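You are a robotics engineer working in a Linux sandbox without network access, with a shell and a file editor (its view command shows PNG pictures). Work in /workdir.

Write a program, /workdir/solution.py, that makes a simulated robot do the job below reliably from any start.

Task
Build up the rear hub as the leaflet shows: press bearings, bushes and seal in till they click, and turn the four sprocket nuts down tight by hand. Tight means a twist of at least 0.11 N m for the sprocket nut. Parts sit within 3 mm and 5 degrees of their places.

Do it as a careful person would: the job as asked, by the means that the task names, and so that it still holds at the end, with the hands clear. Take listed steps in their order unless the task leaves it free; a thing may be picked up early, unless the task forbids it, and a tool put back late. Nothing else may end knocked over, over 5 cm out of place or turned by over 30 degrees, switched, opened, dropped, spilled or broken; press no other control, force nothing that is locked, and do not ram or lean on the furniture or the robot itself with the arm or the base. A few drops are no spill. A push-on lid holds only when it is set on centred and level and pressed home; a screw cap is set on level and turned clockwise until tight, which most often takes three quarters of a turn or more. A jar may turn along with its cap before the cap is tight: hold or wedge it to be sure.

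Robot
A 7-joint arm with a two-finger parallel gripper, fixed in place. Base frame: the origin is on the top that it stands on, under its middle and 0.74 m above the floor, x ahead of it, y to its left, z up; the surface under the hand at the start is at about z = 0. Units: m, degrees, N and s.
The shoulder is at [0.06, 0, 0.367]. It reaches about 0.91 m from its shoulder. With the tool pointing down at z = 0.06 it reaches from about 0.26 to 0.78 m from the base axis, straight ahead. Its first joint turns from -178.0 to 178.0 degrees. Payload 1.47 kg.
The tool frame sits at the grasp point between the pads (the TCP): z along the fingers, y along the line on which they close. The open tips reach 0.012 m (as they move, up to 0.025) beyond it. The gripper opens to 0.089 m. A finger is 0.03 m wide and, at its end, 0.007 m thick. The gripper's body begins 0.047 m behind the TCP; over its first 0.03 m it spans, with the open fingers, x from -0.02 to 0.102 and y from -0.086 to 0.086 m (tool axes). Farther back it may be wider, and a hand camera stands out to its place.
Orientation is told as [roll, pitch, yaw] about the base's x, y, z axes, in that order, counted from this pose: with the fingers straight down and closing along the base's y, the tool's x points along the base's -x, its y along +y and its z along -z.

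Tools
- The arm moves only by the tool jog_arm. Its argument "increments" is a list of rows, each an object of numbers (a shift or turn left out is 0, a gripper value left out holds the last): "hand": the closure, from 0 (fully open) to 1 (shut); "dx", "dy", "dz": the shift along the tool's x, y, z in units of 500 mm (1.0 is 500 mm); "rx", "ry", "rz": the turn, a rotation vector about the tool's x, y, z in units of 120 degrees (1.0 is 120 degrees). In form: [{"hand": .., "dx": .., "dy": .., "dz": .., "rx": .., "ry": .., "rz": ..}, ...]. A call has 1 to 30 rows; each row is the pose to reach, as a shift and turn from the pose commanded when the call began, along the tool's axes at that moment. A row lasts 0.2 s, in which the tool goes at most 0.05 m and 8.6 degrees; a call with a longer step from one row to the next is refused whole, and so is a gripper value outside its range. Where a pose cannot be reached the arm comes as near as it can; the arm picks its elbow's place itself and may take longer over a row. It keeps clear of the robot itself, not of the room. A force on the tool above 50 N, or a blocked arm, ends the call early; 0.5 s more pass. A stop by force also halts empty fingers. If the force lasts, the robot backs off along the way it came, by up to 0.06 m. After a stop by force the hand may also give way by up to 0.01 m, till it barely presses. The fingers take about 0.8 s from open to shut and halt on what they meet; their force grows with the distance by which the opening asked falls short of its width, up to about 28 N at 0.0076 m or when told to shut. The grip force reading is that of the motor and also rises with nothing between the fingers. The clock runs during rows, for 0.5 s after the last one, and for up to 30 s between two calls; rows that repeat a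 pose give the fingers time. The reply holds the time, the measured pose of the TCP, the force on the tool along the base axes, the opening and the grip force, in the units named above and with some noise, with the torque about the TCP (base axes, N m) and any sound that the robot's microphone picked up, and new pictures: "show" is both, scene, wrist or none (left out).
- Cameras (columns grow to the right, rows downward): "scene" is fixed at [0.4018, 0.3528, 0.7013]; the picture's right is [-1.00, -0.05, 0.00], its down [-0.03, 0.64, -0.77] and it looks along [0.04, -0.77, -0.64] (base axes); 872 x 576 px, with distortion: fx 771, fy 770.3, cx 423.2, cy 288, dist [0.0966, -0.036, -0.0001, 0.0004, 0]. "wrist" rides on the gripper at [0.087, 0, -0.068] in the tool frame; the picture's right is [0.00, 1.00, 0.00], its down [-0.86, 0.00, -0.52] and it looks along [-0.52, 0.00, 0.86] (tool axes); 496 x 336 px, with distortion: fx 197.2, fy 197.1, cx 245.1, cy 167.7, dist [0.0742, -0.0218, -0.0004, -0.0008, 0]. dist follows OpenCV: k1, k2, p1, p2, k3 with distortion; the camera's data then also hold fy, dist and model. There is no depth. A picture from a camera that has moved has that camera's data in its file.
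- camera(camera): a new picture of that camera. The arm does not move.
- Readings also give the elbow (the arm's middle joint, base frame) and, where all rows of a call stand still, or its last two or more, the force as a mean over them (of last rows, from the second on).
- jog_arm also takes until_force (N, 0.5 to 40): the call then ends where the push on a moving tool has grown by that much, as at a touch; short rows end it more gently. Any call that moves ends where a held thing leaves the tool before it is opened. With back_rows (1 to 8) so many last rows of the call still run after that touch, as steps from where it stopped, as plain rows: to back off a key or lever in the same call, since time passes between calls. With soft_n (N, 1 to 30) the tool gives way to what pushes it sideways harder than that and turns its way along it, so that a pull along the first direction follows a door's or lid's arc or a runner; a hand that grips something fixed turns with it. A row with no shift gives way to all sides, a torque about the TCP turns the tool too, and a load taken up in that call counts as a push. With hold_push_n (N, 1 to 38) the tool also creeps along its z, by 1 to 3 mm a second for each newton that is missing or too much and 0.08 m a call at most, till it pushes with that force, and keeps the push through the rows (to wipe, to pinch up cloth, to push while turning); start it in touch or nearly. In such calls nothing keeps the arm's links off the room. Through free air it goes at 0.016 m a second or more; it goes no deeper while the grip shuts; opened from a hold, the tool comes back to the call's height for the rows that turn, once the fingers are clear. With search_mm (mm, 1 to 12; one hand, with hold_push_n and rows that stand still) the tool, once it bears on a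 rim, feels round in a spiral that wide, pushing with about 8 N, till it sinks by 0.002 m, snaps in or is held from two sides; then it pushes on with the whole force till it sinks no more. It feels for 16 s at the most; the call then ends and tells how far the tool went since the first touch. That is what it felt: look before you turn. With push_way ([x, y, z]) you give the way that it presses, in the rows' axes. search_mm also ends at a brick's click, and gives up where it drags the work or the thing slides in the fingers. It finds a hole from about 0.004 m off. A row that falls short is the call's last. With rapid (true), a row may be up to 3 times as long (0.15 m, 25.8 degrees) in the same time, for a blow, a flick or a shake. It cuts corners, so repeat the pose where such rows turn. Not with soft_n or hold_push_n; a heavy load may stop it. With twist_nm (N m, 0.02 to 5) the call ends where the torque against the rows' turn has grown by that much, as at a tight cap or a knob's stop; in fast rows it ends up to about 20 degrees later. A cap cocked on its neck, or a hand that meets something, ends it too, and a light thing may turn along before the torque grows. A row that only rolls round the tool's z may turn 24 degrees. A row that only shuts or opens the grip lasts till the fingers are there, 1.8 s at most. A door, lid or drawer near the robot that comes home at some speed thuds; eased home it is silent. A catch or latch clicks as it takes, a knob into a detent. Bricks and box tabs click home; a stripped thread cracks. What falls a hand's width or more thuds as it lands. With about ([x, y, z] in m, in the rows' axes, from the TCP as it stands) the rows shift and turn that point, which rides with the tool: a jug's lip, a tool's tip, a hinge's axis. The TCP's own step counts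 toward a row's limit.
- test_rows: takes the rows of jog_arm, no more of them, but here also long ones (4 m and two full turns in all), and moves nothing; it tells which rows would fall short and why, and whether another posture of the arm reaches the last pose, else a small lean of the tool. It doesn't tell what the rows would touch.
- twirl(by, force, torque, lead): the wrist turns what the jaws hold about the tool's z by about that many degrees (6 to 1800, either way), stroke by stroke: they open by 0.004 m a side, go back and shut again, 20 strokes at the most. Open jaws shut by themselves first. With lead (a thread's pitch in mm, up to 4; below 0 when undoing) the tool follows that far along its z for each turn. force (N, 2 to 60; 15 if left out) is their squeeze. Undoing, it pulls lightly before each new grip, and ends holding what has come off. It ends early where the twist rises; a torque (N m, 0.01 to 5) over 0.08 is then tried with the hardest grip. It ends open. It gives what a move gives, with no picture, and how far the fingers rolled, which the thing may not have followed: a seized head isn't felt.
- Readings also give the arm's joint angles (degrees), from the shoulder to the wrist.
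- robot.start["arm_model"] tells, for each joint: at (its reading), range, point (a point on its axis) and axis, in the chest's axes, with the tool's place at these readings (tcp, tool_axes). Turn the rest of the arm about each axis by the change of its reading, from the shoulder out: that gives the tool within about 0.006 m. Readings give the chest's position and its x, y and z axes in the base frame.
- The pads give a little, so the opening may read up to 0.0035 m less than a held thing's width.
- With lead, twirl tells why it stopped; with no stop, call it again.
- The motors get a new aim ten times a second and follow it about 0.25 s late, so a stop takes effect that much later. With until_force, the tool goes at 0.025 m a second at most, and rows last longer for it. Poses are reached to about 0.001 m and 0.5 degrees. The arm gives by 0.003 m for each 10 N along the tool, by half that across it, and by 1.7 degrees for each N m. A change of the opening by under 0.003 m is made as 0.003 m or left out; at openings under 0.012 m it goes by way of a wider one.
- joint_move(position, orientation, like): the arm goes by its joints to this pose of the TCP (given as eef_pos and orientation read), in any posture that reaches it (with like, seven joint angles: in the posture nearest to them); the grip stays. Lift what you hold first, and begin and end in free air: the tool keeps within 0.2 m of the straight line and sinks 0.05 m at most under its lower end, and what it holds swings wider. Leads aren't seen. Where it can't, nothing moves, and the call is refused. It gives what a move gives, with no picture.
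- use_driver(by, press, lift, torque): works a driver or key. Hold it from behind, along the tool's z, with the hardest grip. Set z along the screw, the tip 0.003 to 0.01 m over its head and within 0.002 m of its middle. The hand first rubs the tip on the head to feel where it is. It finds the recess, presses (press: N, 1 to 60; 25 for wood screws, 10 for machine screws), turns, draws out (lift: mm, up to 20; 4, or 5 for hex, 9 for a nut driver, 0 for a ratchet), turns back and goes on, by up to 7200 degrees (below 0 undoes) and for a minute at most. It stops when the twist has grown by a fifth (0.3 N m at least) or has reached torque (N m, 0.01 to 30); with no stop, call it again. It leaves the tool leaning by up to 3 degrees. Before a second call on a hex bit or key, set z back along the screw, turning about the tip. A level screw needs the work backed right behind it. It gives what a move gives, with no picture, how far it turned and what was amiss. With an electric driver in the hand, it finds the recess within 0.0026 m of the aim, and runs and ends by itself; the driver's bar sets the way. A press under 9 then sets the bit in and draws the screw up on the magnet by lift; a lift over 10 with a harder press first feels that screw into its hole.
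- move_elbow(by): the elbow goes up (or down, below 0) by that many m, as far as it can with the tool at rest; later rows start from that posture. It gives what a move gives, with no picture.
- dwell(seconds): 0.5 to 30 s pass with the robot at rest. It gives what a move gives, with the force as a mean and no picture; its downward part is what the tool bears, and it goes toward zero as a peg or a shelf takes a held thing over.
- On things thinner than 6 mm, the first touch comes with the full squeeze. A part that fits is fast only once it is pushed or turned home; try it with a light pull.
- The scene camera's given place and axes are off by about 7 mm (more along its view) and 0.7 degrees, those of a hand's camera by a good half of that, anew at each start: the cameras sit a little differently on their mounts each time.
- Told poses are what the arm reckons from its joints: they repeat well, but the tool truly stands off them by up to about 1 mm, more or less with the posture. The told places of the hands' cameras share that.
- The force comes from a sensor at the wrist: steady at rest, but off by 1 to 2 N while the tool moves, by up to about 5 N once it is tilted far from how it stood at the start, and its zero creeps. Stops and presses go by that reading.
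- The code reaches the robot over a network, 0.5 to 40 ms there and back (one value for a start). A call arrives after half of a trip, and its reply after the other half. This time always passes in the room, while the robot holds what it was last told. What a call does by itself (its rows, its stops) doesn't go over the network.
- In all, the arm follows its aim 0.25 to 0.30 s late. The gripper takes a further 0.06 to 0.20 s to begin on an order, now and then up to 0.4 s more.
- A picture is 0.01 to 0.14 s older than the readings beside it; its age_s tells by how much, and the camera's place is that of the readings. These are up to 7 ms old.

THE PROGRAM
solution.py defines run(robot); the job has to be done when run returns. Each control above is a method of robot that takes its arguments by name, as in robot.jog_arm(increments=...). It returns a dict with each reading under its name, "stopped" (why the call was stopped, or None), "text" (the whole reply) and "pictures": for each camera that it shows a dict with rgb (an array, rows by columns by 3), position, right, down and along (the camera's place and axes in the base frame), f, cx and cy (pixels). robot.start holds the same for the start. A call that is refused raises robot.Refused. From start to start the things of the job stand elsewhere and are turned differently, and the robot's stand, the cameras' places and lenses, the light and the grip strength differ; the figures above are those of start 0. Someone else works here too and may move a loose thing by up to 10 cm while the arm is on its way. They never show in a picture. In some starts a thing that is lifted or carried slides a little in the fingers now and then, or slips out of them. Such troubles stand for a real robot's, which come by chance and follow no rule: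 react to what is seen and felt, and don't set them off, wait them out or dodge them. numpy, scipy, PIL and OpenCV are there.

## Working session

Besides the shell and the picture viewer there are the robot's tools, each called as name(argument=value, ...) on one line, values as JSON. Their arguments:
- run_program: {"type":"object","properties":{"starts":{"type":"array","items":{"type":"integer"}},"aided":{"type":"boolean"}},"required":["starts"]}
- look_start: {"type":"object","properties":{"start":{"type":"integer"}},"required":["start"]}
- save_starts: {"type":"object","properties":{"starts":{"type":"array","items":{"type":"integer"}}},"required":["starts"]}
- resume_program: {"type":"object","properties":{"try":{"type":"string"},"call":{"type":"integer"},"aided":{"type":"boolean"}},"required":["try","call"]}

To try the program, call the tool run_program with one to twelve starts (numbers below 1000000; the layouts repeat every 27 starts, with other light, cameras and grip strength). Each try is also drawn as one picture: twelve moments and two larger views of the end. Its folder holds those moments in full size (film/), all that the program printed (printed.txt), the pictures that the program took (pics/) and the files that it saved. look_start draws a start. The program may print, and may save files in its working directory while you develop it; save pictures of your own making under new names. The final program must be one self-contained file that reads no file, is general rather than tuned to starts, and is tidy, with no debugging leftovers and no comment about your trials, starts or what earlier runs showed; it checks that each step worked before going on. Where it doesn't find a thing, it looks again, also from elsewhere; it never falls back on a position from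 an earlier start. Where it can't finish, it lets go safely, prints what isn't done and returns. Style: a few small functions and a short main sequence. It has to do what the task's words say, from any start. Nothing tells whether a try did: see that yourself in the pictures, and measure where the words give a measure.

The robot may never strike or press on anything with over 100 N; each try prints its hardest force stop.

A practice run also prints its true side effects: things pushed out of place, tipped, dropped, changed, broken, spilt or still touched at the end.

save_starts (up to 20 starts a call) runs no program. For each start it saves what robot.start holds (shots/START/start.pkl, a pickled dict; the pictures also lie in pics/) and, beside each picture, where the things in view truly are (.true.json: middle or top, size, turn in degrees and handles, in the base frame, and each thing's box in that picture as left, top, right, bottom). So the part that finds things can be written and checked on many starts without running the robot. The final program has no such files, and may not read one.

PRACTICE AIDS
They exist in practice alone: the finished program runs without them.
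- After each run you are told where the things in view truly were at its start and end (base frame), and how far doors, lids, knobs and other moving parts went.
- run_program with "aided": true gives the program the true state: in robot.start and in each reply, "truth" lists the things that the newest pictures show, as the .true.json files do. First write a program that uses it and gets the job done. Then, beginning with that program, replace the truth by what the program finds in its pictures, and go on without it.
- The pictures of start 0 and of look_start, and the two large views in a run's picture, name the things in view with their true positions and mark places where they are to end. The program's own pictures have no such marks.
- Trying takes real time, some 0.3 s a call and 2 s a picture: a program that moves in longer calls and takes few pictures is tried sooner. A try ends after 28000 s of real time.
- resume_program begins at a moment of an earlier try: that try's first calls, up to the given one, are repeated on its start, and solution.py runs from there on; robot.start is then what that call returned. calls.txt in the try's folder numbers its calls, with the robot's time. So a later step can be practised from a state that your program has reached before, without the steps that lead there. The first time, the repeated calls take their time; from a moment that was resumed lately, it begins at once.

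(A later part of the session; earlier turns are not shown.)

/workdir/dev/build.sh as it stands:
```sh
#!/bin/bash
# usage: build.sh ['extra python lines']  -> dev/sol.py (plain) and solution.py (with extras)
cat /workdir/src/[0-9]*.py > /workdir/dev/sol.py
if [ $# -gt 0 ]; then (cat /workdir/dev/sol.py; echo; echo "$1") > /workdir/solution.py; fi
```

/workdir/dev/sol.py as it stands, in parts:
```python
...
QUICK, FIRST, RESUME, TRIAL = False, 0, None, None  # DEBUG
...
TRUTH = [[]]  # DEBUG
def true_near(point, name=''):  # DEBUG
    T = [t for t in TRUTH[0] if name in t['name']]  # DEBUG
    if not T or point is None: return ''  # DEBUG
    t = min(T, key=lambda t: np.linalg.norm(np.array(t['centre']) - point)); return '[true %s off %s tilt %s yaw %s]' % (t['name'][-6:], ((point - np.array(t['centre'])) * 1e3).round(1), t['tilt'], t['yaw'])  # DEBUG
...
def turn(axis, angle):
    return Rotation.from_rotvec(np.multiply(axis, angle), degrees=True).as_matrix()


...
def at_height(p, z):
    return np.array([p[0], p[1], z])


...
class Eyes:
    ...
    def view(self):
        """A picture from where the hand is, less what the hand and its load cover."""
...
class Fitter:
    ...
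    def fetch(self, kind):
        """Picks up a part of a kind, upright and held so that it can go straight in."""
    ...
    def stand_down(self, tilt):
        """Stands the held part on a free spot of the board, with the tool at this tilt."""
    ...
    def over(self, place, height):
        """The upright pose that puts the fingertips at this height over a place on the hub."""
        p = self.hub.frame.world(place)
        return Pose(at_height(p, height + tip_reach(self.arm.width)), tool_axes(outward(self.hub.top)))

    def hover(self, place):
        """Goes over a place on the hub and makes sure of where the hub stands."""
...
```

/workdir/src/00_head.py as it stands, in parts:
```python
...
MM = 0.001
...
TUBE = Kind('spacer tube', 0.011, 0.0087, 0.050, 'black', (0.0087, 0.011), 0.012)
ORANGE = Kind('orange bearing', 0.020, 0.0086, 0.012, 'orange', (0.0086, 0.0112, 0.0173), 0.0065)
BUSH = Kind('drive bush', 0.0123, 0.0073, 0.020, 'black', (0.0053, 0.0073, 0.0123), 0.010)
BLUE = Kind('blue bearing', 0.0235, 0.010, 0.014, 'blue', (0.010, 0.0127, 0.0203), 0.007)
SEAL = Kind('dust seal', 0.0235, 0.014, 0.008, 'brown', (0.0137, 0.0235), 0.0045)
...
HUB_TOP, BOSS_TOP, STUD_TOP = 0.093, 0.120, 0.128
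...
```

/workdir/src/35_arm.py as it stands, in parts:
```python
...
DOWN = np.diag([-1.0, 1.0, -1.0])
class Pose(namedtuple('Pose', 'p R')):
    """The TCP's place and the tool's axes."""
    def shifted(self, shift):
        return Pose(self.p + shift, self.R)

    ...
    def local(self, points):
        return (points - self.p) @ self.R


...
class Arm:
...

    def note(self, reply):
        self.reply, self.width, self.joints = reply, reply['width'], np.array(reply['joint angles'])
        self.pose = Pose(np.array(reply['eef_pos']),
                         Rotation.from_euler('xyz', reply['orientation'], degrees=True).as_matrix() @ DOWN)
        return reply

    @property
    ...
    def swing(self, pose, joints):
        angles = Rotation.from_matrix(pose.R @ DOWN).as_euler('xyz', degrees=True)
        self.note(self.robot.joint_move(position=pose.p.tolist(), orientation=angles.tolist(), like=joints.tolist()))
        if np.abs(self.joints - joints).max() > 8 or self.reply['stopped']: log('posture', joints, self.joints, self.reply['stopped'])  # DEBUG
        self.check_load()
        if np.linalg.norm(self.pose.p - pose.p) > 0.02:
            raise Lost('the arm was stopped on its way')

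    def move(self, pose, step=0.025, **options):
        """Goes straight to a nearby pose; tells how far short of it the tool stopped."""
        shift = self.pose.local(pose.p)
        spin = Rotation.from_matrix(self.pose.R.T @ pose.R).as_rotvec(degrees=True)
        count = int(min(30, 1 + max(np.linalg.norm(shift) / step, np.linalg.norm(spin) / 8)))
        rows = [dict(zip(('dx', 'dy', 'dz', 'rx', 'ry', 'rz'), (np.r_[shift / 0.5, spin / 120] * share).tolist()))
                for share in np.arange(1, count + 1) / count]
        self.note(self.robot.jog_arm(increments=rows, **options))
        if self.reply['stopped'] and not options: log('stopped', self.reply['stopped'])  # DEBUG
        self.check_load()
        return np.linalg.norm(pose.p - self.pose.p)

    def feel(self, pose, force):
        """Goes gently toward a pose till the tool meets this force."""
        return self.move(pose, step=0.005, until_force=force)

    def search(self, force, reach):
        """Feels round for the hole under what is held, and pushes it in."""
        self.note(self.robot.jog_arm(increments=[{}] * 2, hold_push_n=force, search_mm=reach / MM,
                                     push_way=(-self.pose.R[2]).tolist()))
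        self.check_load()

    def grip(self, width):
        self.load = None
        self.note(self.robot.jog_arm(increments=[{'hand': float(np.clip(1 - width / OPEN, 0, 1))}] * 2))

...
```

run_program(starts=[9,7,10,19], aided=true)

```text
start 9: the program ran to its end; ended at 181 s after 149 calls; force stops 0; side effects: none; picture: runs/013_start9/film.png
truly, at the start (base frame, m): rear hub middle [0.404, -0.281, 0.056], turned 39.0 degrees; dark spacer tube middle [0.431, -0.454, 0.043], turned -148.0 degrees; sprocket carrier middle [0.566, -0.452, 0.043], turned -45.0 degrees; short axle collar middle [0.294, -0.448, 0.03], turned -45.0 degrees; gold chain sprocket middle [0.241, -0.162, 0.035], turned -45.0 degrees; orange wheel bearing middle [0.354, -0.44, 0.024], turned 41.0 degrees; rubber drive bush middle [0.318, -0.491, 0.028], turned -15.0 degrees; rubber drive bush middle [0.391, -0.52, 0.028], turned -92.0 degrees; rubber drive bush middle [0.405, -0.617, 0.028], turned -129.0 degrees; rubber drive bush middle [0.438, -0.638, 0.028], turned -49.0 degrees; blue carrier bearing middle [0.464, -0.526, 0.025], turned -45.0 degrees; brown dust seal middle [0.519, -0.581, 0.022], turned -45.0 degrees; sprocket nut middle [0.084, -0.234, 0.024], turned -45.0 degrees; sprocket nut middle [0.125, -0.303, 0.024], turned 109.0 degrees; sprocket nut middle [0.121, -0.356, 0.006], turned 140.0 degrees; sprocket nut middle [0.19, -0.374, 0.024], turned 1.0 degrees
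truly, at the end (base frame, m): rear hub middle [0.404, -0.281, 0.056], turned 39.0 degrees; dark spacer tube middle [0.431, -0.454, 0.043], turned -148.0 degrees; sprocket carrier middle [0.566, -0.452, 0.043], turned -45.0 degrees; short axle collar middle [0.294, -0.448, 0.03], turned -45.0 degrees; gold chain sprocket middle [0.241, -0.162, 0.035], turned -45.0 degrees; orange wheel bearing middle [0.388, -0.396, 0.024], turned 42.0 degrees; rubber drive bush middle [0.318, -0.491, 0.028], turned -15.0 degrees; rubber drive bush middle [0.391, -0.52, 0.028], turned -92.0 degrees; rubber drive bush middle [0.405, -0.617, 0.028], turned -129.0 degrees; rubber drive bush middle [0.438, -0.638, 0.028], turned -49.0 degrees; blue carrier bearing middle [0.464, -0.526, 0.025], turned -45.0 degrees; brown dust seal middle [0.519, -0.581, 0.022], turned -45.0 degrees; sprocket nut middle [0.084, -0.234, 0.024], turned -45.0 degrees; sprocket nut middle [0.125, -0.303, 0.024], turned 109.0 degrees; sprocket nut middle [0.121, -0.356, 0.006], turned 140.0 degrees; sprocket nut middle [0.19, -0.374, 0.024], turned 1.0 degrees
08
  32.4    sprocket nut [ 0.191  -0.3743  0.0235] tilt 0 to 0 score 1.01
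  32.4    sprocket nut [ 0.126  -0.3038  0.0235] tilt 0 to 0 score 1.06
  32.4    sprocket nut [ 0.0847 -0.2345  0.0235] tilt 0 to 0 score 0.84
  32.4    spacer tube [ 0.4317 -0.4545  0.043 ] tilt 0 to 0 score 2.38
  32.4 grasp [0.     0.     0.0234] facing 0.0 tilt 0.0 0.053 None
  42.4 refit 1 orange bearing [ 0.3535 -0.4399  0.024 ] tilt 0 to 0 score 0.37 [-0.5  0.   0. ] [true earing off [-0.5  0.1  0. ] tilt 0 yaw 41.0]
  42.4   centred [true earing off [-0.1 -0.5  0. ] tilt 0 yaw 41.0]
  49.1 g1 [ 0.3891 -0.49    4.7317] [[-0.9, 2.2, -1.5], [0.5, -1.1, 1.3], [0.4, -1.1, 0.3]]
  50.9 closed [ 0.3891 -1.09    0.3317]
  57.6 g2 [-0.8109  0.21    0.2317] [[0.5, -0.1, -0.1], [0.8, 0.2, -0.2], [-0.0, 0.6, -0.2]]
  59.1 closed [-0.8109  0.21    0.7317] 0.0
  63.0 confirm hub 0.7243 [-0.0421 -0.2325 -0.1327] yaw 39.1406 [true ar hub off [  0.3  -0.3 -56. ] tilt 0 yaw 39.0]
  65.5 hub [[0.1, -0.0, -0.8], [0.5, -0.6, 0.8], [-0.3, -0.0, -0.4]]
  65.5 ['stopped', 'text', 'time', 'eef_pos', 'orientation', 'force', 'moment', 'width', 'finger_force', 'joint angles', 'elbow', "joints allow a turn about the tool's z of", 'chest position', 'chest axes', 'truth', 'pictures']
  72.7 (0, 0) 3 at [ 0.7 -0.   4.9] free dF [-0.1  0.   0. ] dM [0.03 0.04 0.  ]
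  79.8 (0.5, 0) 2 at [-0.2  0.7  4.4] free dF [-0.   0.1 -0.1] dM [ 0.02 -0.    0.  ]
  87.5 (-0.5, 0) 3 at [-1.3  0.3  4.3] free dF [-0.1 -0.  -0. ] dM [-0.03 -0.    0.  ]
  95.5 (0, 0.5) 3 at [0.5 0.8 4.7] free dF [ 0.2 -0.   0. ] dM [-0.   -0.04  0.  ]
 103.3 (0, -0.5) 3 at [ 0.  -0.8  4.5] free dF [ 0.  -0.1 -0. ] dM [-0.    0.01  0.  ]
 111.1 (1, 0) 3 at [1.6 0.6 4.1] free dF [-0.2  0.  -0.3] dM [0.01 0.04 0.  ]
 118.9 (-1, 0) 3 at [-1.1  0.2  5.6] free dF [-0.1 -0.1 -0.1] dM [-0.05 -0.04  0.  ]
 126.7 (0, 1) 3 at [0.4 1.1 5.2] free dF [0.1 0.  0. ] dM [ 0.01 -0.06  0.  ]
 133.7 (0, -1) 2 at [ 0.  -0.8  4.6] free dF [ 0.  -0.2  0. ] dM [0. 0. 0.]
 141.1 (0, 1.5) 3 at [-0.6  1.   4.3] free dF [ 0.  -0.1 -0.1] dM [ 0.03  0.   -0.01]
 149.1 (0, -1.5) 3 at [-0.4 -1.6  5.1] free dF [-0.   0.2 -0.2] dM [0.06 0.01 0.  ]
 156.9 (1.5, 0) 3 at [1.8 0.4 4.2] free dF [-0.2  0.   0.1] dM [-0.02  0.03  0.  ]
 164.5 (-1.5, 0) 3 at [-1.6 -0.2  5.1] free dF [-0.1 -0.1 -0. ] dM [-0.01  0.01 -0.01]
 172.2 (2, 0) 3 at [2.5 0.6 4.9] free dF [-0.  -0.   0.1] dM [0.01 0.01 0.01]
 180.0 (-2, 0) 3 at [-2.1 -0.4  4.3] free dF [ 0.  -0.2 -0.1] dM [-0.02  0.02  0.  ]

start 7: the program ran to its end; ended at 179 s after 151 calls; force stops 0; side effects: hub bearing is still touched; picture: runs/013_start7/film.png
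truly, at the start (base frame, m): rear hub middle [0.412, -0.351, 0.056], turned -53.0 degrees; dark spacer tube middle [0.083, -0.366, 0.043], turned 156.0 degrees; sprocket carrier middle [0.531, -0.487, 0.043], turned -45.0 degrees; short axle collar middle [0.126, -0.331, 0.03], turned 83.0 degrees; gold chain sprocket middle [0.206, -0.197, 0.035], turned -45.0 degrees; orange wheel bearing middle [0.375, -0.508, 0.024], turned -45.0 degrees; rubber drive bush middle [0.277, -0.53, 0.028], turned -4.0 degrees; rubber drive bush middle [0.341, -0.607, 0.028], turned -66.0 degrees; rubber drive bush middle [0.391, -0.62, 0.028], turned -45.0 degrees; rubber drive bush middle [0.411, -0.698, 0.028], turned 127.0 degrees; blue carrier bearing middle [0.429, -0.561, 0.025], turned -45.0 degrees; brown dust seal middle [0.484, -0.617, 0.022], turned -45.0 degrees; sprocket nut middle [0.049, -0.269, 0.024], turned -45.0 degrees; sprocket nut middle [0.089, -0.31, 0.024], turned -45.0 degrees; sprocket nut middle [0.1, -0.408, 0.006], turned -82.0 degrees; sprocket nut middle [0.19, -0.467, 0.024], turned 68.0 degrees
truly, at the end (base frame, m): rear hub middle [0.412, -0.351, 0.056], turned -53.0 degrees; dark spacer tube middle [0.083, -0.366, 0.043], turned 156.0 degrees; sprocket carrier middle [0.531, -0.487, 0.043], turned -45.0 degrees; short axle collar middle [0.126, -0.331, 0.03], turned 83.0 degrees; gold chain sprocket middle [0.206, -0.197, 0.035], turned -45.0 degrees; orange wheel bearing middle [0.41, -0.349, 0.103], turned -2.0 degrees; rubber drive bush middle [0.277, -0.53, 0.028], turned -4.0 degrees; rubber drive bush middle [0.341, -0.607, 0.028], turned -66.0 degrees; rubber drive bush middle [0.391, -0.62, 0.028], turned -45.0 degrees; rubber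 drive bush middle [0.411, -0.698, 0.028], turned 127.0 degrees; blue carrier bearing middle [0.429, -0.561, 0.025], turned -45.0 degrees; brown dust seal middle [0.484, -0.617, 0.022], turned -45.0 degrees; sprocket nut middle [0.049, -0.269, 0.024], turned -45.0 degrees; sprocket nut middle [0.089, -0.31, 0.024], turned -45.0 degrees; sprocket nut middle [0.1, -0.408, 0.006], turned -82.0 degrees; sprocket nut middle [0.19, -0.467, 0.024], turned 68.0 degrees
rive bush [ 0.4116 -0.6987  0.028 ] tilt 0 to 0 score 0.94
  30.2    sprocket nut [ 0.1909 -0.4672  0.0235] tilt 0 to 0 score 1.21
  30.2    sprocket nut [ 0.0902 -0.3099  0.0235] tilt 0 to 0 score 1.12
  30.2    sprocket nut [ 0.0498 -0.2695  0.0235] tilt 0 to 0 score 0.93
  30.2 grasp [0.     0.     0.0234] facing 0.0 tilt 0.0 0.053 None
  39.0 refit 1 orange bearing [ 0.3763 -0.5083  0.024 ] tilt 0 to 0 score 0.31 [0.25 0.   0.  ] [true earing off [ 1.3 -0.3  0. ] tilt 0 yaw -45.0]
  39.0   centred [true earing off [ 1.3 -0.5  0. ] tilt 0 yaw -45.0]
  45.5 g1 [-0.3785 -0.4186 -0.0683] [[-0.4, 0.1, -0.7], [0.6, -0.0, 0.4], [-0.5, 0.3, 0.2]]
  47.3 closed [-0.0785  0.1814  0.1317]
  54.2 g2 [-0.0785 -0.5186 -0.1683] [[0.0, 0.7, 0.0], [0.2, -0.2, 0.6], [0.4, 0.1, 0.4]]
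  55.5 closed [-0.1785  0.1814 -0.1683] 0.0397
  60.9 confirm hub 0.6995 [0.1908 0.298  0.0003] yaw 36.8907 [true ar hub off [  0.3   0.4 -56. ] tilt 0 yaw -53.0]
  64.1 hub [[0.9, 0.9, 0.2], [-0.7, -0.0, 0.0], [-0.0, -0.4, 0.8]]
  64.1 ['stopped', 'text', 'time', 'eef_pos', 'orientation', 'force', 'moment', 'width', 'finger_force', 'joint angles', 'elbow', "joints allow a turn about the tool's z of", 'chest position', 'chest axes', 'truth', 'pictures']
  71.2 (0, 0) 3 at [0.1 0.  4.2] STOP dF [-0.3  0.1 -0.4] dM [-0.04  0.01  0.  ]
  78.9 (0.5, 0) 3 at [0.4 0.  3.9] STOP dF [-0.3  0.8 -1. ] dM [0.01 0.03 0.  ]
  86.5 (-0.5, 0) 3 at [-0.6  0.2  4.3] free dF [-0.1  0.2 -0. ] dM [0.03 0.01 0.  ]
  94.2 (0, 0.5) 3 at [-0.2  0.5  4.1] free dF [ 0.1 -0.3 -0.2] dM [-0.03 -0.01 -0.01]
 102.1 (0, -0.5) 3 at [-0.3 -1.   3.4] STOP dF [-0.4  0.2 -0.7] dM [ 0.01  0.05 -0.02]
 109.5 (1, 0) 3 at [ 0.8 -0.   3.7] STOP dF [-0.3 -0.  -0.6] dM [-0.03 -0.01  0.  ]
 117.5 (-1, 0) 3 at [-0.8  0.1  4.9] free dF [ 0.1  0.1 -0.3] dM [ 0.02 -0.02 -0.01]
 125.2 (0, 1) 3 at [-0.4  1.1  4. ] free dF [ 0.  -0.3 -0.4] dM [ 0.03 -0.01  0.  ]
 132.8 (0, -1) 3 at [ 0.2 -0.9  3.3] STOP dF [-0.2  0.6 -0.4] dM [-0.    0.03  0.  ]
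 140.3 (0, 1.5) 3 at [-0.1  1.1  4.3] free dF [ 0.  -0.8 -0.5] dM [ 0.03 -0.03  0.  ]
 147.9 (0, -1.5) 3 at [ 0.4 -0.9  3.2] STOP dF [-0.   0.  -0.4] dM [-0.01 -0.01  0.  ]
 155.7 (1.5, 0) 3 at [1.2 0.3 3.5] STOP dF [-0.3  0.3 -0.6] dM [0.04 0.01 0.  ]
 163.9 (-1.5, 0) 3 at [-1.5  0.4  4. ] STOP dF [ 0.2 -0.  -0.8] dM [-0.03  0.01  0.02]
 171.0 (2, 0) 3 at [ 1.4 -0.4  3.2] STOP dF [-0.9  0.  -0.5] dM [ 0.   -0.01 -0.01]
 178.6 (-2, 0) 3 at [-1.7 -0.1  3.2] STOP dF [ 0.7  0.2 -0.4] dM [0.05 0.02 0.01]

start 10: the program ran to its end; ended at 190 s after 150 calls; force stops 0; side effects: hub bearing is still touched; picture: runs/013_start10/film.png
truly, at the start (base frame, m): rear hub middle [0.407, -0.208, 0.056], turned 63.0 degrees; dark spacer tube middle [0.359, -0.359, 0.043], turned -122.0 degrees; sprocket carrier middle [0.564, -0.383, 0.043], turned -45.0 degrees; short axle collar middle [0.429, -0.518, 0.03], turned 54.0 degrees; gold chain sprocket middle [0.238, -0.094, 0.035], turned -45.0 degrees; orange wheel bearing middle [0.408, -0.405, 0.024], turned -45.0 degrees; rubber drive bush middle [0.338, -0.395, 0.028], turned -125.0 degrees; rubber drive bush middle [0.36, -0.545, 0.012], turned -44.0 degrees; rubber drive bush middle [0.402, -0.551, 0.028], turned -136.0 degrees; rubber drive bush middle [0.534, -0.599, 0.01], turned -145.0 degrees; blue carrier bearing middle [0.461, -0.458, 0.025], turned -45.0 degrees; brown dust seal middle [0.516, -0.513, 0.022], turned -45.0 degrees; sprocket nut middle [0.076, -0.21, 0.024], turned -76.0 degrees; sprocket nut middle [0.14, -0.205, 0.024], turned 145.0 degrees; sprocket nut middle [0.191, -0.251, 0.024], turned -160.0 degrees; sprocket nut middle [0.202, -0.397, 0.006], turned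 178.0 degrees
truly, at the end (base frame, m): rear hub middle [0.407, -0.208, 0.056], turned 63.0 degrees; dark spacer tube middle [0.359, -0.359, 0.043], turned -122.0 degrees; sprocket carrier middle [0.564, -0.383, 0.043], turned -45.0 degrees; short axle collar middle [0.429, -0.518, 0.03], turned 54.0 degrees; gold chain sprocket middle [0.238, -0.094, 0.035], turned -45.0 degrees; orange wheel bearing middle [0.406, -0.207, 0.104], turned 3.0 degrees; rubber drive bush middle [0.338, -0.395, 0.028], turned -125.0 degrees; rubber drive bush middle [0.36, -0.545, 0.012], turned -44.0 degrees; rubber drive bush middle [0.402, -0.551, 0.028], turned -136.0 degrees; rubber drive bush middle [0.534, -0.599, 0.01], turned -145.0 degrees; blue carrier bearing middle [0.461, -0.458, 0.025], turned -45.0 degrees; brown dust seal middle [0.516, -0.513, 0.022], turned -45.0 degrees; sprocket nut middle [0.076, -0.21, 0.024], turned -76.0 degrees; sprocket nut middle [0.14, -0.205, 0.024], turned 145.0 degrees; sprocket nut middle [0.191, -0.251, 0.024], turned -160.0 degrees; sprocket nut middle [0.202, -0.397, 0.006], turned 178.0 degrees
0 to 0 score 0.96
  41.6    sprocket nut [ 0.192  -0.2513  0.0235] tilt 0 to 0 score 1.11
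  41.6    sprocket nut [ 0.141  -0.2046  0.0235] tilt 0 to 0 score 1.06
  41.6    sprocket nut [ 0.0777 -0.2105  0.0235] tilt 0 to 0 score 1.03
  41.6    spacer tube [-0.0565 -0.1001  0.011 ] tilt 90 to 0 score 0.44
  41.6 grasp [0.     0.     0.0234] facing 0.0 tilt 0.0 0.053 None
  52.3 refit 1 orange bearing [ 0.4089 -0.4049  0.024 ] tilt 0 to 0 score 0.34 [-0.5  0.   0. ] [true earing off [0.9 0.1 0. ] tilt 0 yaw -45.0]
  52.3   centred [true earing off [0.9 0.3 0. ] tilt 0 yaw -45.0]
  59.0 g1 [-0.3666 -0.081   0.4317] [[0.1, -0.5, -0.8], [-0.3, 0.2, 0.4], [0.5, -0.1, 0.2]]
  60.4 closed [0.4334 0.019  0.3317]
  65.2 g2 [-0.3666 -0.281  -0.0683] [[0.0, -0.2, 0.0]]
  66.6 closed [ 0.1334 -0.281   0.2317] 0.0399
  70.6 confirm hub 0.7437 [-0.0852 -0.028  -0.0326] yaw -26.6927 [true ar hub off [  0.3  -0.1 -56. ] tilt 0 yaw 63.0]
  73.2 hub [[-0.5, -0.0, -0.4], [0.6, -0.4, 0.2], [-0.5, -0.1, -0.1]]
  73.2 ['stopped', 'text', 'time', 'eef_pos', 'orientation', 'force', 'moment', 'width', 'finger_force', 'joint angles', 'elbow', "joints allow a turn about the tool's z of", 'chest position', 'chest axes', 'truth', 'pictures']
  80.2 (0, 0) 3 at [-0.1 -0.2  3.9] STOP dF [-0.5 -0.2 -0.1] dM [ 0.   -0.04 -0.01]
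  88.0 (0.5, 0) 3 at [ 0.1 -0.3  3.5] STOP dF [-0.1 -0.  -0.7] dM [ 0.03 -0.02 -0.01]
  95.9 (-0.5, 0) 3 at [ 0.1 -0.   4.1] STOP dF [-0.4  0.1 -0.3] dM [0.01 0.04 0.  ]
 103.9 (0, 0.5) 3 at [0.5 0.2 3.7] STOP dF [-0.2 -0.2 -0.1] dM [-0.03 -0.04  0.  ]
 111.8 (0, -0.5) 3 at [ 0.3 -0.3  3.7] STOP dF [ 0.1  0.1 -1.1] dM [-0.03 -0.03  0.  ]
 119.3 (1, 0) 3 at [ 1.1 -0.1  3.2] STOP dF [ 0.  -0.1 -0.4] dM [ 0.03 -0.02 -0.01]
 127.2 (-1, 0) 3 at [-1.4  0.4  4.8] free dF [-0.2  0.1 -0.2] dM [-0.01  0.02  0.01]
 135.1 (0, 1) 3 at [0.6 0.4 3.2] STOP dF [ 0.3  0.  -0.1] dM [ 0.01 -0.08  0.  ]
 142.9 (0, -1) 3 at [-0.  -0.7  3.2] STOP dF [-0.   0.  -0.4] dM [-0.03  0.02  0.  ]
 150.7 (0, 1.5) 3 at [-0.4  1.2  3.2] STOP dF [-0.2 -0.2 -0.4] dM [0.1  0.02 0.  ]
 158.5 (0, -1.5) 3 at [ 0.2 -0.3  3.7] STOP dF [-0.1  0.1 -0.7] dM [-0.04  0.06  0.  ]
 166.3 (1.5, 0) 3 at [ 1.5 -0.3  3.2] STOP dF [-0.4 -0.3 -0.7] dM [-0.03  0.05  0.  ]
 173.9 (-1.5, 0) 3 at [-1.8  0.3  3.2] STOP dF [ 0.3  0.2 -0.1] dM [ 0.   -0.01 -0.01]
 181.8 (2, 0) 3 at [1.4 0.1 3.4] STOP dF [-0.6 -0.2 -0.6] dM [-0.04 -0.   -0.01]
 189.0 (-2, 0) 3 at [-2.2 -0.3  2.1] STOP dF [ 0.2  0.5 -0.7] dM [ 0.06  0.04 -0.01]

start 19: the program ran to its end; ended at 187 s after 151 calls; force stops 0; side effects: hub bearing is still touched; picture: runs/013_start19/film.png
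truly, at the start (base frame, m): rear hub middle [0.464, -0.243, 0.056], turned -45.0 degrees; dark spacer tube middle [0.297, -0.301, 0.043], turned 130.0 degrees; sprocket carrier middle [0.637, -0.381, 0.043], turned -45.0 degrees; short axle collar middle [0.158, -0.273, 0.014], turned -45.0 degrees; gold chain sprocket middle [0.312, -0.091, 0.035], turned -45.0 degrees; orange wheel bearing middle [0.482, -0.402, 0.024], turned -45.0 degrees; rubber drive bush middle [0.43, -0.382, 0.028], turned -24.0 degrees; rubber drive bush middle [0.438, -0.503, 0.028], turned 81.0 degrees; rubber drive bush middle [0.497, -0.514, 0.028], turned -45.0 degrees; rubber drive bush middle [0.597, -0.59, 0.01], turned -176.0 degrees; blue carrier bearing middle [0.535, -0.455, 0.025], turned -45.0 degrees; brown dust seal middle [0.59, -0.511, 0.022], turned -45.0 degrees; sprocket nut middle [0.209, -0.156, 0.024], turned 109.0 degrees; sprocket nut middle [0.195, -0.204, 0.024], turned -45.0 degrees; sprocket nut middle [0.233, -0.267, 0.024], turned -25.0 degrees; sprocket nut middle [0.245, -0.315, 0.024], turned 24.0 degrees
truly, at the end (base frame, m): rear hub middle [0.464, -0.243, 0.056], turned -45.0 degrees; dark spacer tube middle [0.297, -0.301, 0.043], turned 130.0 degrees; sprocket carrier middle [0.637, -0.381, 0.043], turned -45.0 degrees; short axle collar middle [0.158, -0.273, 0.014], turned -45.0 degrees; gold chain sprocket middle [0.312, -0.091, 0.035], turned -45.0 degrees; orange wheel bearing middle [0.461, -0.242, 0.103], turned -3.0 degrees; rubber drive bush middle [0.43, -0.382, 0.028], turned -24.0 degrees; rubber drive bush middle [0.438, -0.503, 0.028], turned 81.0 degrees; rubber drive bush middle [0.497, -0.514, 0.028], turned -45.0 degrees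; rubber drive bush middle [0.597, -0.59, 0.01], turned -176.0 degrees; blue carrier bearing middle [0.535, -0.455, 0.025], turned -45.0 degrees; brown dust seal middle [0.59, -0.511, 0.022], turned -45.0 degrees; sprocket nut middle [0.209, -0.156, 0.024], turned 109.0 degrees; sprocket nut middle [0.195, -0.204, 0.024], turned -45.0 degrees; sprocket nut middle [0.233, -0.267, 0.024], turned -25.0 degrees; sprocket nut middle [0.245, -0.315, 0.024], turned 24.0 degrees
 nut [ 0.246  -0.3146  0.0235] tilt 0 to 0 score 0.89
  38.1    sprocket nut [ 0.1951 -0.2038  0.0235] tilt 0 to 0 score 1.06
  38.1    sprocket nut [ 0.2086 -0.156   0.0235] tilt 0 to 0 score 1.08
  38.1    spacer tube [ 0.297  -0.3007  0.043 ] tilt 0 to 0 score 1.84
  38.1 grasp [0.     0.     0.0234] facing -0.0 tilt 0.0 0.053 None
  47.4 refit 1 orange bearing [ 0.4817 -0.4019  0.024 ] tilt 0 to 0 score 0.33 [ 0.   -0.25  0.  ] [true earing off [-0.3  0.1  0. ] tilt 0 yaw -45.0]
  47.4   centred [true earing off [-0.1 -0.3  0. ] tilt 0 yaw -45.0]
  53.9 g1 [ 0.6429 -0.2775 -0.4683] [[-0.1, 0.2, 0.9], [-0.4, 0.2, -0.1], [-0.5, 0.0, 0.0]]
  55.2 closed [-0.4571  0.1225  0.1317]
  61.9 g2 [ 0.6429  0.0225 -0.2683] [[0.4, -0.4, -0.3], [-0.9, 0.1, -0.2], [0.3, -0.1, 0.9]]
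  63.8 closed [ 0.2429 -0.0775  0.6317] 0.0392
  68.5 confirm hub 0.7059 [-0.0768  0.1059 -0.1025] yaw 45.2405 [true ar hub off [  0.2   0.1 -56. ] tilt 0 yaw -45.0]
  71.8 hub [[-0.4, 0.5, 0.7], [0.6, -0.6, -0.7], [-0.3, 0.8, -0.2]]
  71.8 ['stopped', 'text', 'time', 'eef_pos', 'orientation', 'force', 'moment', 'width', 'finger_force', 'joint angles', 'elbow', "joints allow a turn about the tool's z of", 'chest position', 'chest axes', 'truth', 'pictures']
  78.8 (0, 0) 3 at [0.8 0.5 3.2] STOP dF [-0.  -0.3 -0.9] dM [ 0.    0.   -0.02]
  86.5 (0.5, 0) 3 at [0.5 0.4 3.3] STOP dF [ 0.4  0.  -0.4] dM [ 0.02 -0.    0.  ]
  94.5 (-0.5, 0) 3 at [ 0.4 -0.3  3.5] STOP dF [ 1.4  1.2 -0.7] dM [ 0.07 -0.01 -0.03]
 102.3 (0, 0.5) 3 at [0.4 0.2 3.4] STOP dF [-0.1 -0.1 -0.9] dM [0.05 0.05 0.  ]
 110.1 (0, -0.5) 3 at [-0.2  0.1  3.3] STOP dF [ 0.1 -0.1 -0.5] dM [-0.01  0.03  0.  ]
 117.7 (1, 0) 3 at [1.3 0.6 2.6] STOP dF [-0.1  0.2 -0.3] dM [ 0.02 -0.04  0.01]
 125.4 (-1, 0) 3 at [-0.5  0.1  2.9] STOP dF [-0.1 -1.  -0.6] dM [-0.05  0.04  0.01]
 133.0 (0, 1) 3 at [-0.   0.2  2.9] STOP dF [ 0.9 -1.3 -0.6] dM [0.05 0.04 0.  ]
 141.0 (0, -1) 3 at [ 0.4 -1.1  3.3] STOP dF [-0.6  0.2  0.3] dM [-0.05  0.09  0.  ]
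 148.7 (0, 1.5) 3 at [0.6 1.3 2.5] STOP dF [-0.3 -0.2 -0.5] dM [-0.03  0.05  0.  ]
 156.2 (0, -1.5) 3 at [ 0.4 -1.9  2.7] STOP dF [-0.3  0.3 -0.6] dM [-0.07  0.01  0.  ]
 163.7 (1.5, 0) 3 at [1.3 0.3 2.7] STOP dF [-0.4 -0.4 -0.1] dM [-0.01 -0.06  0.  ]
 171.1 (-1.5, 0) 3 at [-1.2 -0.   2.1] STOP dF [ 0.6  0.1 -0.1] dM [-0.01 -0.02 -0.01]
 178.5 (2, 0) 3 at [1.6 0.5 2.3] STOP dF [-0.1 -0.6 -0.6] dM [-0.05 -0.05  0.  ]
 186.4 (-2, 0) 3 at [-1.9 -0.3  1.9] STOP dF [-0.1 -0.1 -0.2] dM [ 0.   -0.07  0.01]
```

View /workdir/runs/013_start9/film.png

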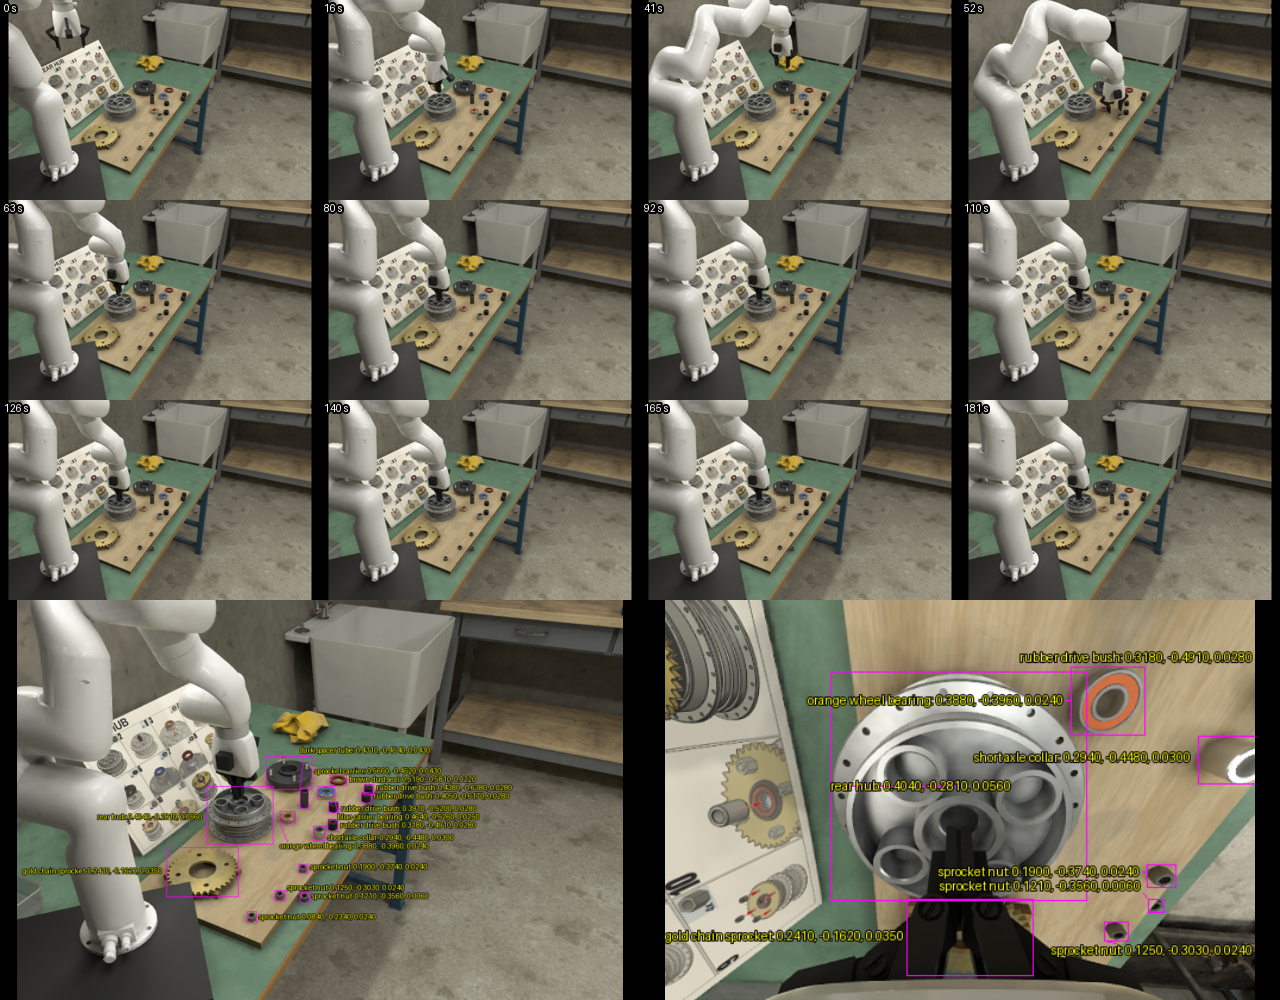

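```bash
cd /workdir; cat > solution.py <<'E'
import numpy as np
def run(robot):
    p0=np.array(robot.start['eef_pos']); o0=np.array(robot.start['orientation'])
    def show(t,rs): print(t,' '.join(str(((np.array(r['eef_pos'])-p0)*1e3).round(1).tolist()).replace(' ','') for r in rs)); print('   o',' '.join(str((np.array(r['orientation'])-o0).round(1).tolist()).replace(' ','') for r in rs[:4]), 'M', [r['moment'][:2] for r in rs[:4]])
    show('still1',[robot.jog_arm(increments=[{}]) for _ in range(6)])
    show('dwell',[robot.dwell(seconds=0.5) for _ in range(4)])
    show('still5',[robot.jog_arm(increments=[{}]*5) for _ in range(6)])
    show('until',[robot.jog_arm(increments=[{'dz':0.002*s}],until_force=10) for s in (1,-1)*3])
    show('soft',[robot.jog_arm(increments=[{}]*2,soft_n=3) for s in range(6)])
    print(robot.dwell(seconds=2)['text'])
E
```

```text
(no output)
```

run_program(starts=[9], aided=true)

```text
start 9: the program ran to its end; ended at 30 s after 29 calls; force stops 0; side effects: none; picture: runs/014_start9/film.png
truly, at the start (base frame, m): rear hub middle [0.404, -0.281, 0.056], turned 39.0 degrees; dark spacer tube middle [0.431, -0.454, 0.043], turned -148.0 degrees; sprocket carrier middle [0.566, -0.452, 0.043], turned -45.0 degrees; short axle collar middle [0.294, -0.448, 0.03], turned -45.0 degrees; gold chain sprocket middle [0.241, -0.162, 0.035], turned -45.0 degrees; orange wheel bearing middle [0.354, -0.44, 0.024], turned 41.0 degrees; rubber drive bush middle [0.318, -0.491, 0.028], turned -15.0 degrees; rubber drive bush middle [0.391, -0.52, 0.028], turned -92.0 degrees; rubber drive bush middle [0.405, -0.617, 0.028], turned -129.0 degrees; rubber drive bush middle [0.438, -0.638, 0.028], turned -49.0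 degrees; blue carrier bearing middle [0.464, -0.526, 0.025], turned -45.0 degrees; brown dust seal middle [0.519, -0.581, 0.022], turned -45.0 degrees; sprocket nut middle [0.084, -0.234, 0.024], turned -45.0 degrees; sprocket nut middle [0.125, -0.303, 0.024], turned 109.0 degrees; sprocket nut middle [0.121, -0.356, 0.006], turned 140.0 degrees; sprocket nut middle [0.19, -0.374, 0.024], turned 1.0 degrees
truly, at the end (base frame, m): rear hub middle [0.404, -0.281, 0.056], turned 39.0 degrees; dark spacer tube middle [0.431, -0.454, 0.043], turned -148.0 degrees; sprocket carrier middle [0.566, -0.452, 0.043], turned -45.0 degrees; short axle collar middle [0.294, -0.448, 0.03], turned -45.0 degrees; gold chain sprocket middle [0.241, -0.162, 0.035], turned -45.0 degrees; orange wheel bearing middle [0.354, -0.44, 0.024], turned 41.0 degrees; rubber drive bush middle [0.318, -0.491, 0.028], turned -15.0 degrees; rubber drive bush middle [0.391, -0.52, 0.028], turned -92.0 degrees; rubber drive bush middle [0.405, -0.617, 0.028], turned -129.0 degrees; rubber drive bush middle [0.438, -0.638, 0.028], turned -49.0 degrees; blue carrier bearing middle [0.464, -0.526, 0.025], turned -45.0 degrees; brown dust seal middle [0.519, -0.581, 0.022], turned -45.0 degrees; sprocket nut middle [0.084, -0.234, 0.024], turned -45.0 degrees; sprocket nut middle [0.125, -0.303, 0.024], turned 109.0 degrees; sprocket nut middle [0.121, -0.356, 0.006], turned 140.0 degrees; sprocket nut middle [0.19, -0.374, 0.024], turned 1.0 degrees
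still1 [0.0,0.0,0.0] [0.0,0.0,0.0] [0.0,0.0,0.0] [0.0,0.0,0.0] [0.0,0.0,0.0] [0.0,0.0,0.0]
   o [0.0,0.0,0.0] [0.0,0.0,0.0] [0.0,0.0,0.0] [0.0,0.0,0.0] M [[0.0, 0.0], [0.0, 0.0], [0.01, 0.0], [0.0, 0.01]]
dwell [0.0,0.0,0.0] [0.0,0.0,0.0] [0.0,0.0,0.0] [0.0,0.0,0.0]
   o [0.0,0.0,0.0] [0.0,0.0,0.0] [0.0,0.0,0.0] [0.0,0.0,0.0] M [[-0.02, 0.01], [-0.01, -0.01], [-0.01, -0.01], [-0.02, -0.01]]
still5 [0.0,0.0,0.0] [0.0,0.0,0.0] [0.0,0.0,0.0] [0.0,0.0,0.0] [0.0,0.0,0.0] [0.0,0.0,0.0]
   o [0.0,0.0,0.0] [0.0,0.0,0.0] [0.0,0.0,0.0] [0.0,0.0,0.0] M [[0.0, 0.0], [0.01, 0.01], [-0.01, -0.01], [-0.01, -0.01]]
until [-0.2,0.0,-1.2] [-0.2,0.0,-0.4] [0.0,0.1,-1.5] [0.0,-0.1,-0.1] [-0.1,-0.1,-1.5] [-0.1,0.1,-0.6]
   o [0.0,0.0,0.0] [0.0,0.0,-0.1] [0.0,0.0,0.0] [0.0,0.0,-0.1] M [[-0.01, 0.02], [0.0, 0.02], [-0.05, 0.03], [-0.01, 0.03]]
soft [-0.1,0.1,-0.7] [-0.1,0.1,-0.7] [-0.1,0.1,-0.7] [-0.1,0.1,-0.7] [-0.1,0.1,-0.7] [-0.1,0.1,-0.7]
   o [0.0,0.0,0.0] [0.0,0.0,0.0] [0.0,0.0,0.0] [0.0,0.0,0.0] M [[-0.02, 0.04], [-0.02, 0.01], [-0.01, 0.06], [-0.04, 0.04]]
time: 30.4
eef_pos: [0.4713, -0.1083, 0.364]
orientation: [0.0, 0.0, 0.0]
force: [0.2, 0.3, 0.1]
mean force: [0.2, 0.17, -0.03]
moment: [-0.04, 0.03, -0.01]
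width: 0.0888
finger_force: 0.0
joint angles: [-56.8, -12.7, 38.7, 121.2, 8.5, 69.0, 158.2]
elbow: [0.0739, 0.0389, 0.662]
chest position: [0.0, 0.0002, 0.3671]
chest axes: [[1.0, 0.0, 0.0], [0.0, 1.0, 0.0], [0.0, 0.0, 1.0]]
```

```bash
cd /workdir
python3 - <<'E'
p='/workdir/src/35_arm.py'; s=open(p).read()
s=s.replace("""    def note(self, reply):
        self.reply, self.width, self.joints = reply, reply['width'], np.array(reply['joint angles'])
        self.pose = Pose(np.array(reply['eef_pos']),
                         Rotation.from_euler('xyz', reply['orientation'], degrees=True).as_matrix() @ DOWN)
        return reply
""","""    def note(self, reply, aim=None):
        \"\"\"Takes in the readings, and the pose that is now commanded if the call went through.\"\"\"
        self.reply, self.width, self.joints = reply, reply['width'], np.array(reply['joint angles'])
        self.pose = Pose(np.array(reply['eef_pos']),
                         Rotation.from_euler('xyz', reply['orientation'], degrees=True).as_matrix() @ DOWN)
        self.aim = aim if aim and not reply['stopped'] else self.pose
""")
s=s.replace("""like=joints.tolist()))
""","""like=joints.tolist()),
                  pose)
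""")
s=s.replace("""        shift = self.pose.local(pose.p)
        spin = Rotation.from_matrix(self.pose.R.T @ pose.R).as_rotvec(degrees=True)
""","""        shift = self.aim.local(pose.p)
        spin = Rotation.from_matrix(self.aim.R.T @ pose.R).as_rotvec(degrees=True)
""")
s=s.replace("self.note(self.robot.jog_arm(increments=rows, **options))","self.note(self.robot.jog_arm(increments=rows, **options), pose)")
s=s.replace("0, 1))}] * 2))","0, 1))}] * 2), self.aim)")
s=s.replace("""    def feel(self, pose, force):
        \"\"\"Goes gently toward a pose till the tool meets this force.\"\"\"
        return self.move(pose, step=0.005, until_force=force)
""","""    def feel(self, pose, force, step=0.005):
        \"\"\"Goes gently toward a pose till the tool meets this force.\"\"\"
        return self.move(pose, step, until_force=force)
""")
open(p,'w').write(s)
p='/workdir/src/00_head.py'; s=open(p).read()
s=s.replace("(0.0086, 0.0112, 0.0173), 0.0065)","(0.0086, 0.0112, 0.0173), 0.0085)").replace("(0.010, 0.0127, 0.0203), 0.007)","(0.010, 0.0127, 0.0203), 0.010)")
open(p,'w').write(s)
E
cat > dev/tr2.py <<'E'
def state(f,t):
    arm=f.arm; r=arm.reply; b=f.over(0*Z,HUB_TOP+.0035)
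    log('   ',t,'at',((arm.pose.p-b.p)@b.R*1e3).round(1),'F',(np.array(r['force'])@b.R).round(1),(r['stopped'] or '')[16:50])
def A(f,d):
    arm=f.arm; b=f.over(0*Z,HUB_TOP+.0035); b=b.shifted(b.R@np.r_[d,0]*MM)
    arm.move(b.shifted(.003*Z)); arm.feel(b.shifted(-.003*Z),2,0.0005); state(f,'touch')
    if arm.reply['stopped']: arm.search(3,0.003); state(f,'search')
def B(f,d):
    arm=f.arm; b=f.over(0*Z,HUB_TOP+.0035); b=b.shifted(b.R@np.r_[d,0]*MM); y=b.R[:,1]
    bottom=at_height(b.p,HUB_TOP); spin=turn(np.cross(Z,y),5)
    tilted=Pose(bottom+spin@(b.p-bottom),spin@b.R)
    arm.move(tilted.shifted(.004*Z-.0025*y)); arm.feel(tilted.shifted(-.002*Z-.0025*y),2,0.0005); state(f,'touch')
    dz=arm.pose.p[2]-tilted.p[2]
    arm.feel(tilted.shifted(dz*Z+.003*y),2.5,0.0005); state(f,'slide')
    off=at_height(arm.pose.p-tilted.p,0)
    arm.move(b.shifted(off-0.0005*Z),0.001); state(f,'level')
    arm.feel(b.shifted(off-0.003*Z),4,0.0005); state(f,'down')
def trial(f):
    arm,eyes=f.arm,f.eyes
    f.fetch(ORANGE); f.hover(0*Z); log('held',f.held.centre)
    for d in [(0,0),(1.2,0),(0,1.2),(-1.2,0),(-1.2,-1.2),(2.2,0)]:
      for S in (A,B):
        log(S.__name__,d); S(f,np.array(d)); arm.move(f.over(0*Z,HUB_TOP+.03)); eyes.view()
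        t=[t for t in TRUTH[0] if 'orange' in t['name']][0]; log('    tilt',t['tilt'], true_near(f.hub.frame.origin,'rear hub'))
        if t['tilt']>2: f.stand_down(0); f.fetch(ORANGE); f.hover(0*Z)
TRIAL=trial
_log=log
def log(*w):
    if not str(w[0]).startswith(('refit','  centred','grasp','closed','confirm','stood','locate')) and not(w[0]=='  '): _log(*w)
E
dev/build.sh "$(cat dev/tr2.py)"
```

```text
(no output)
```

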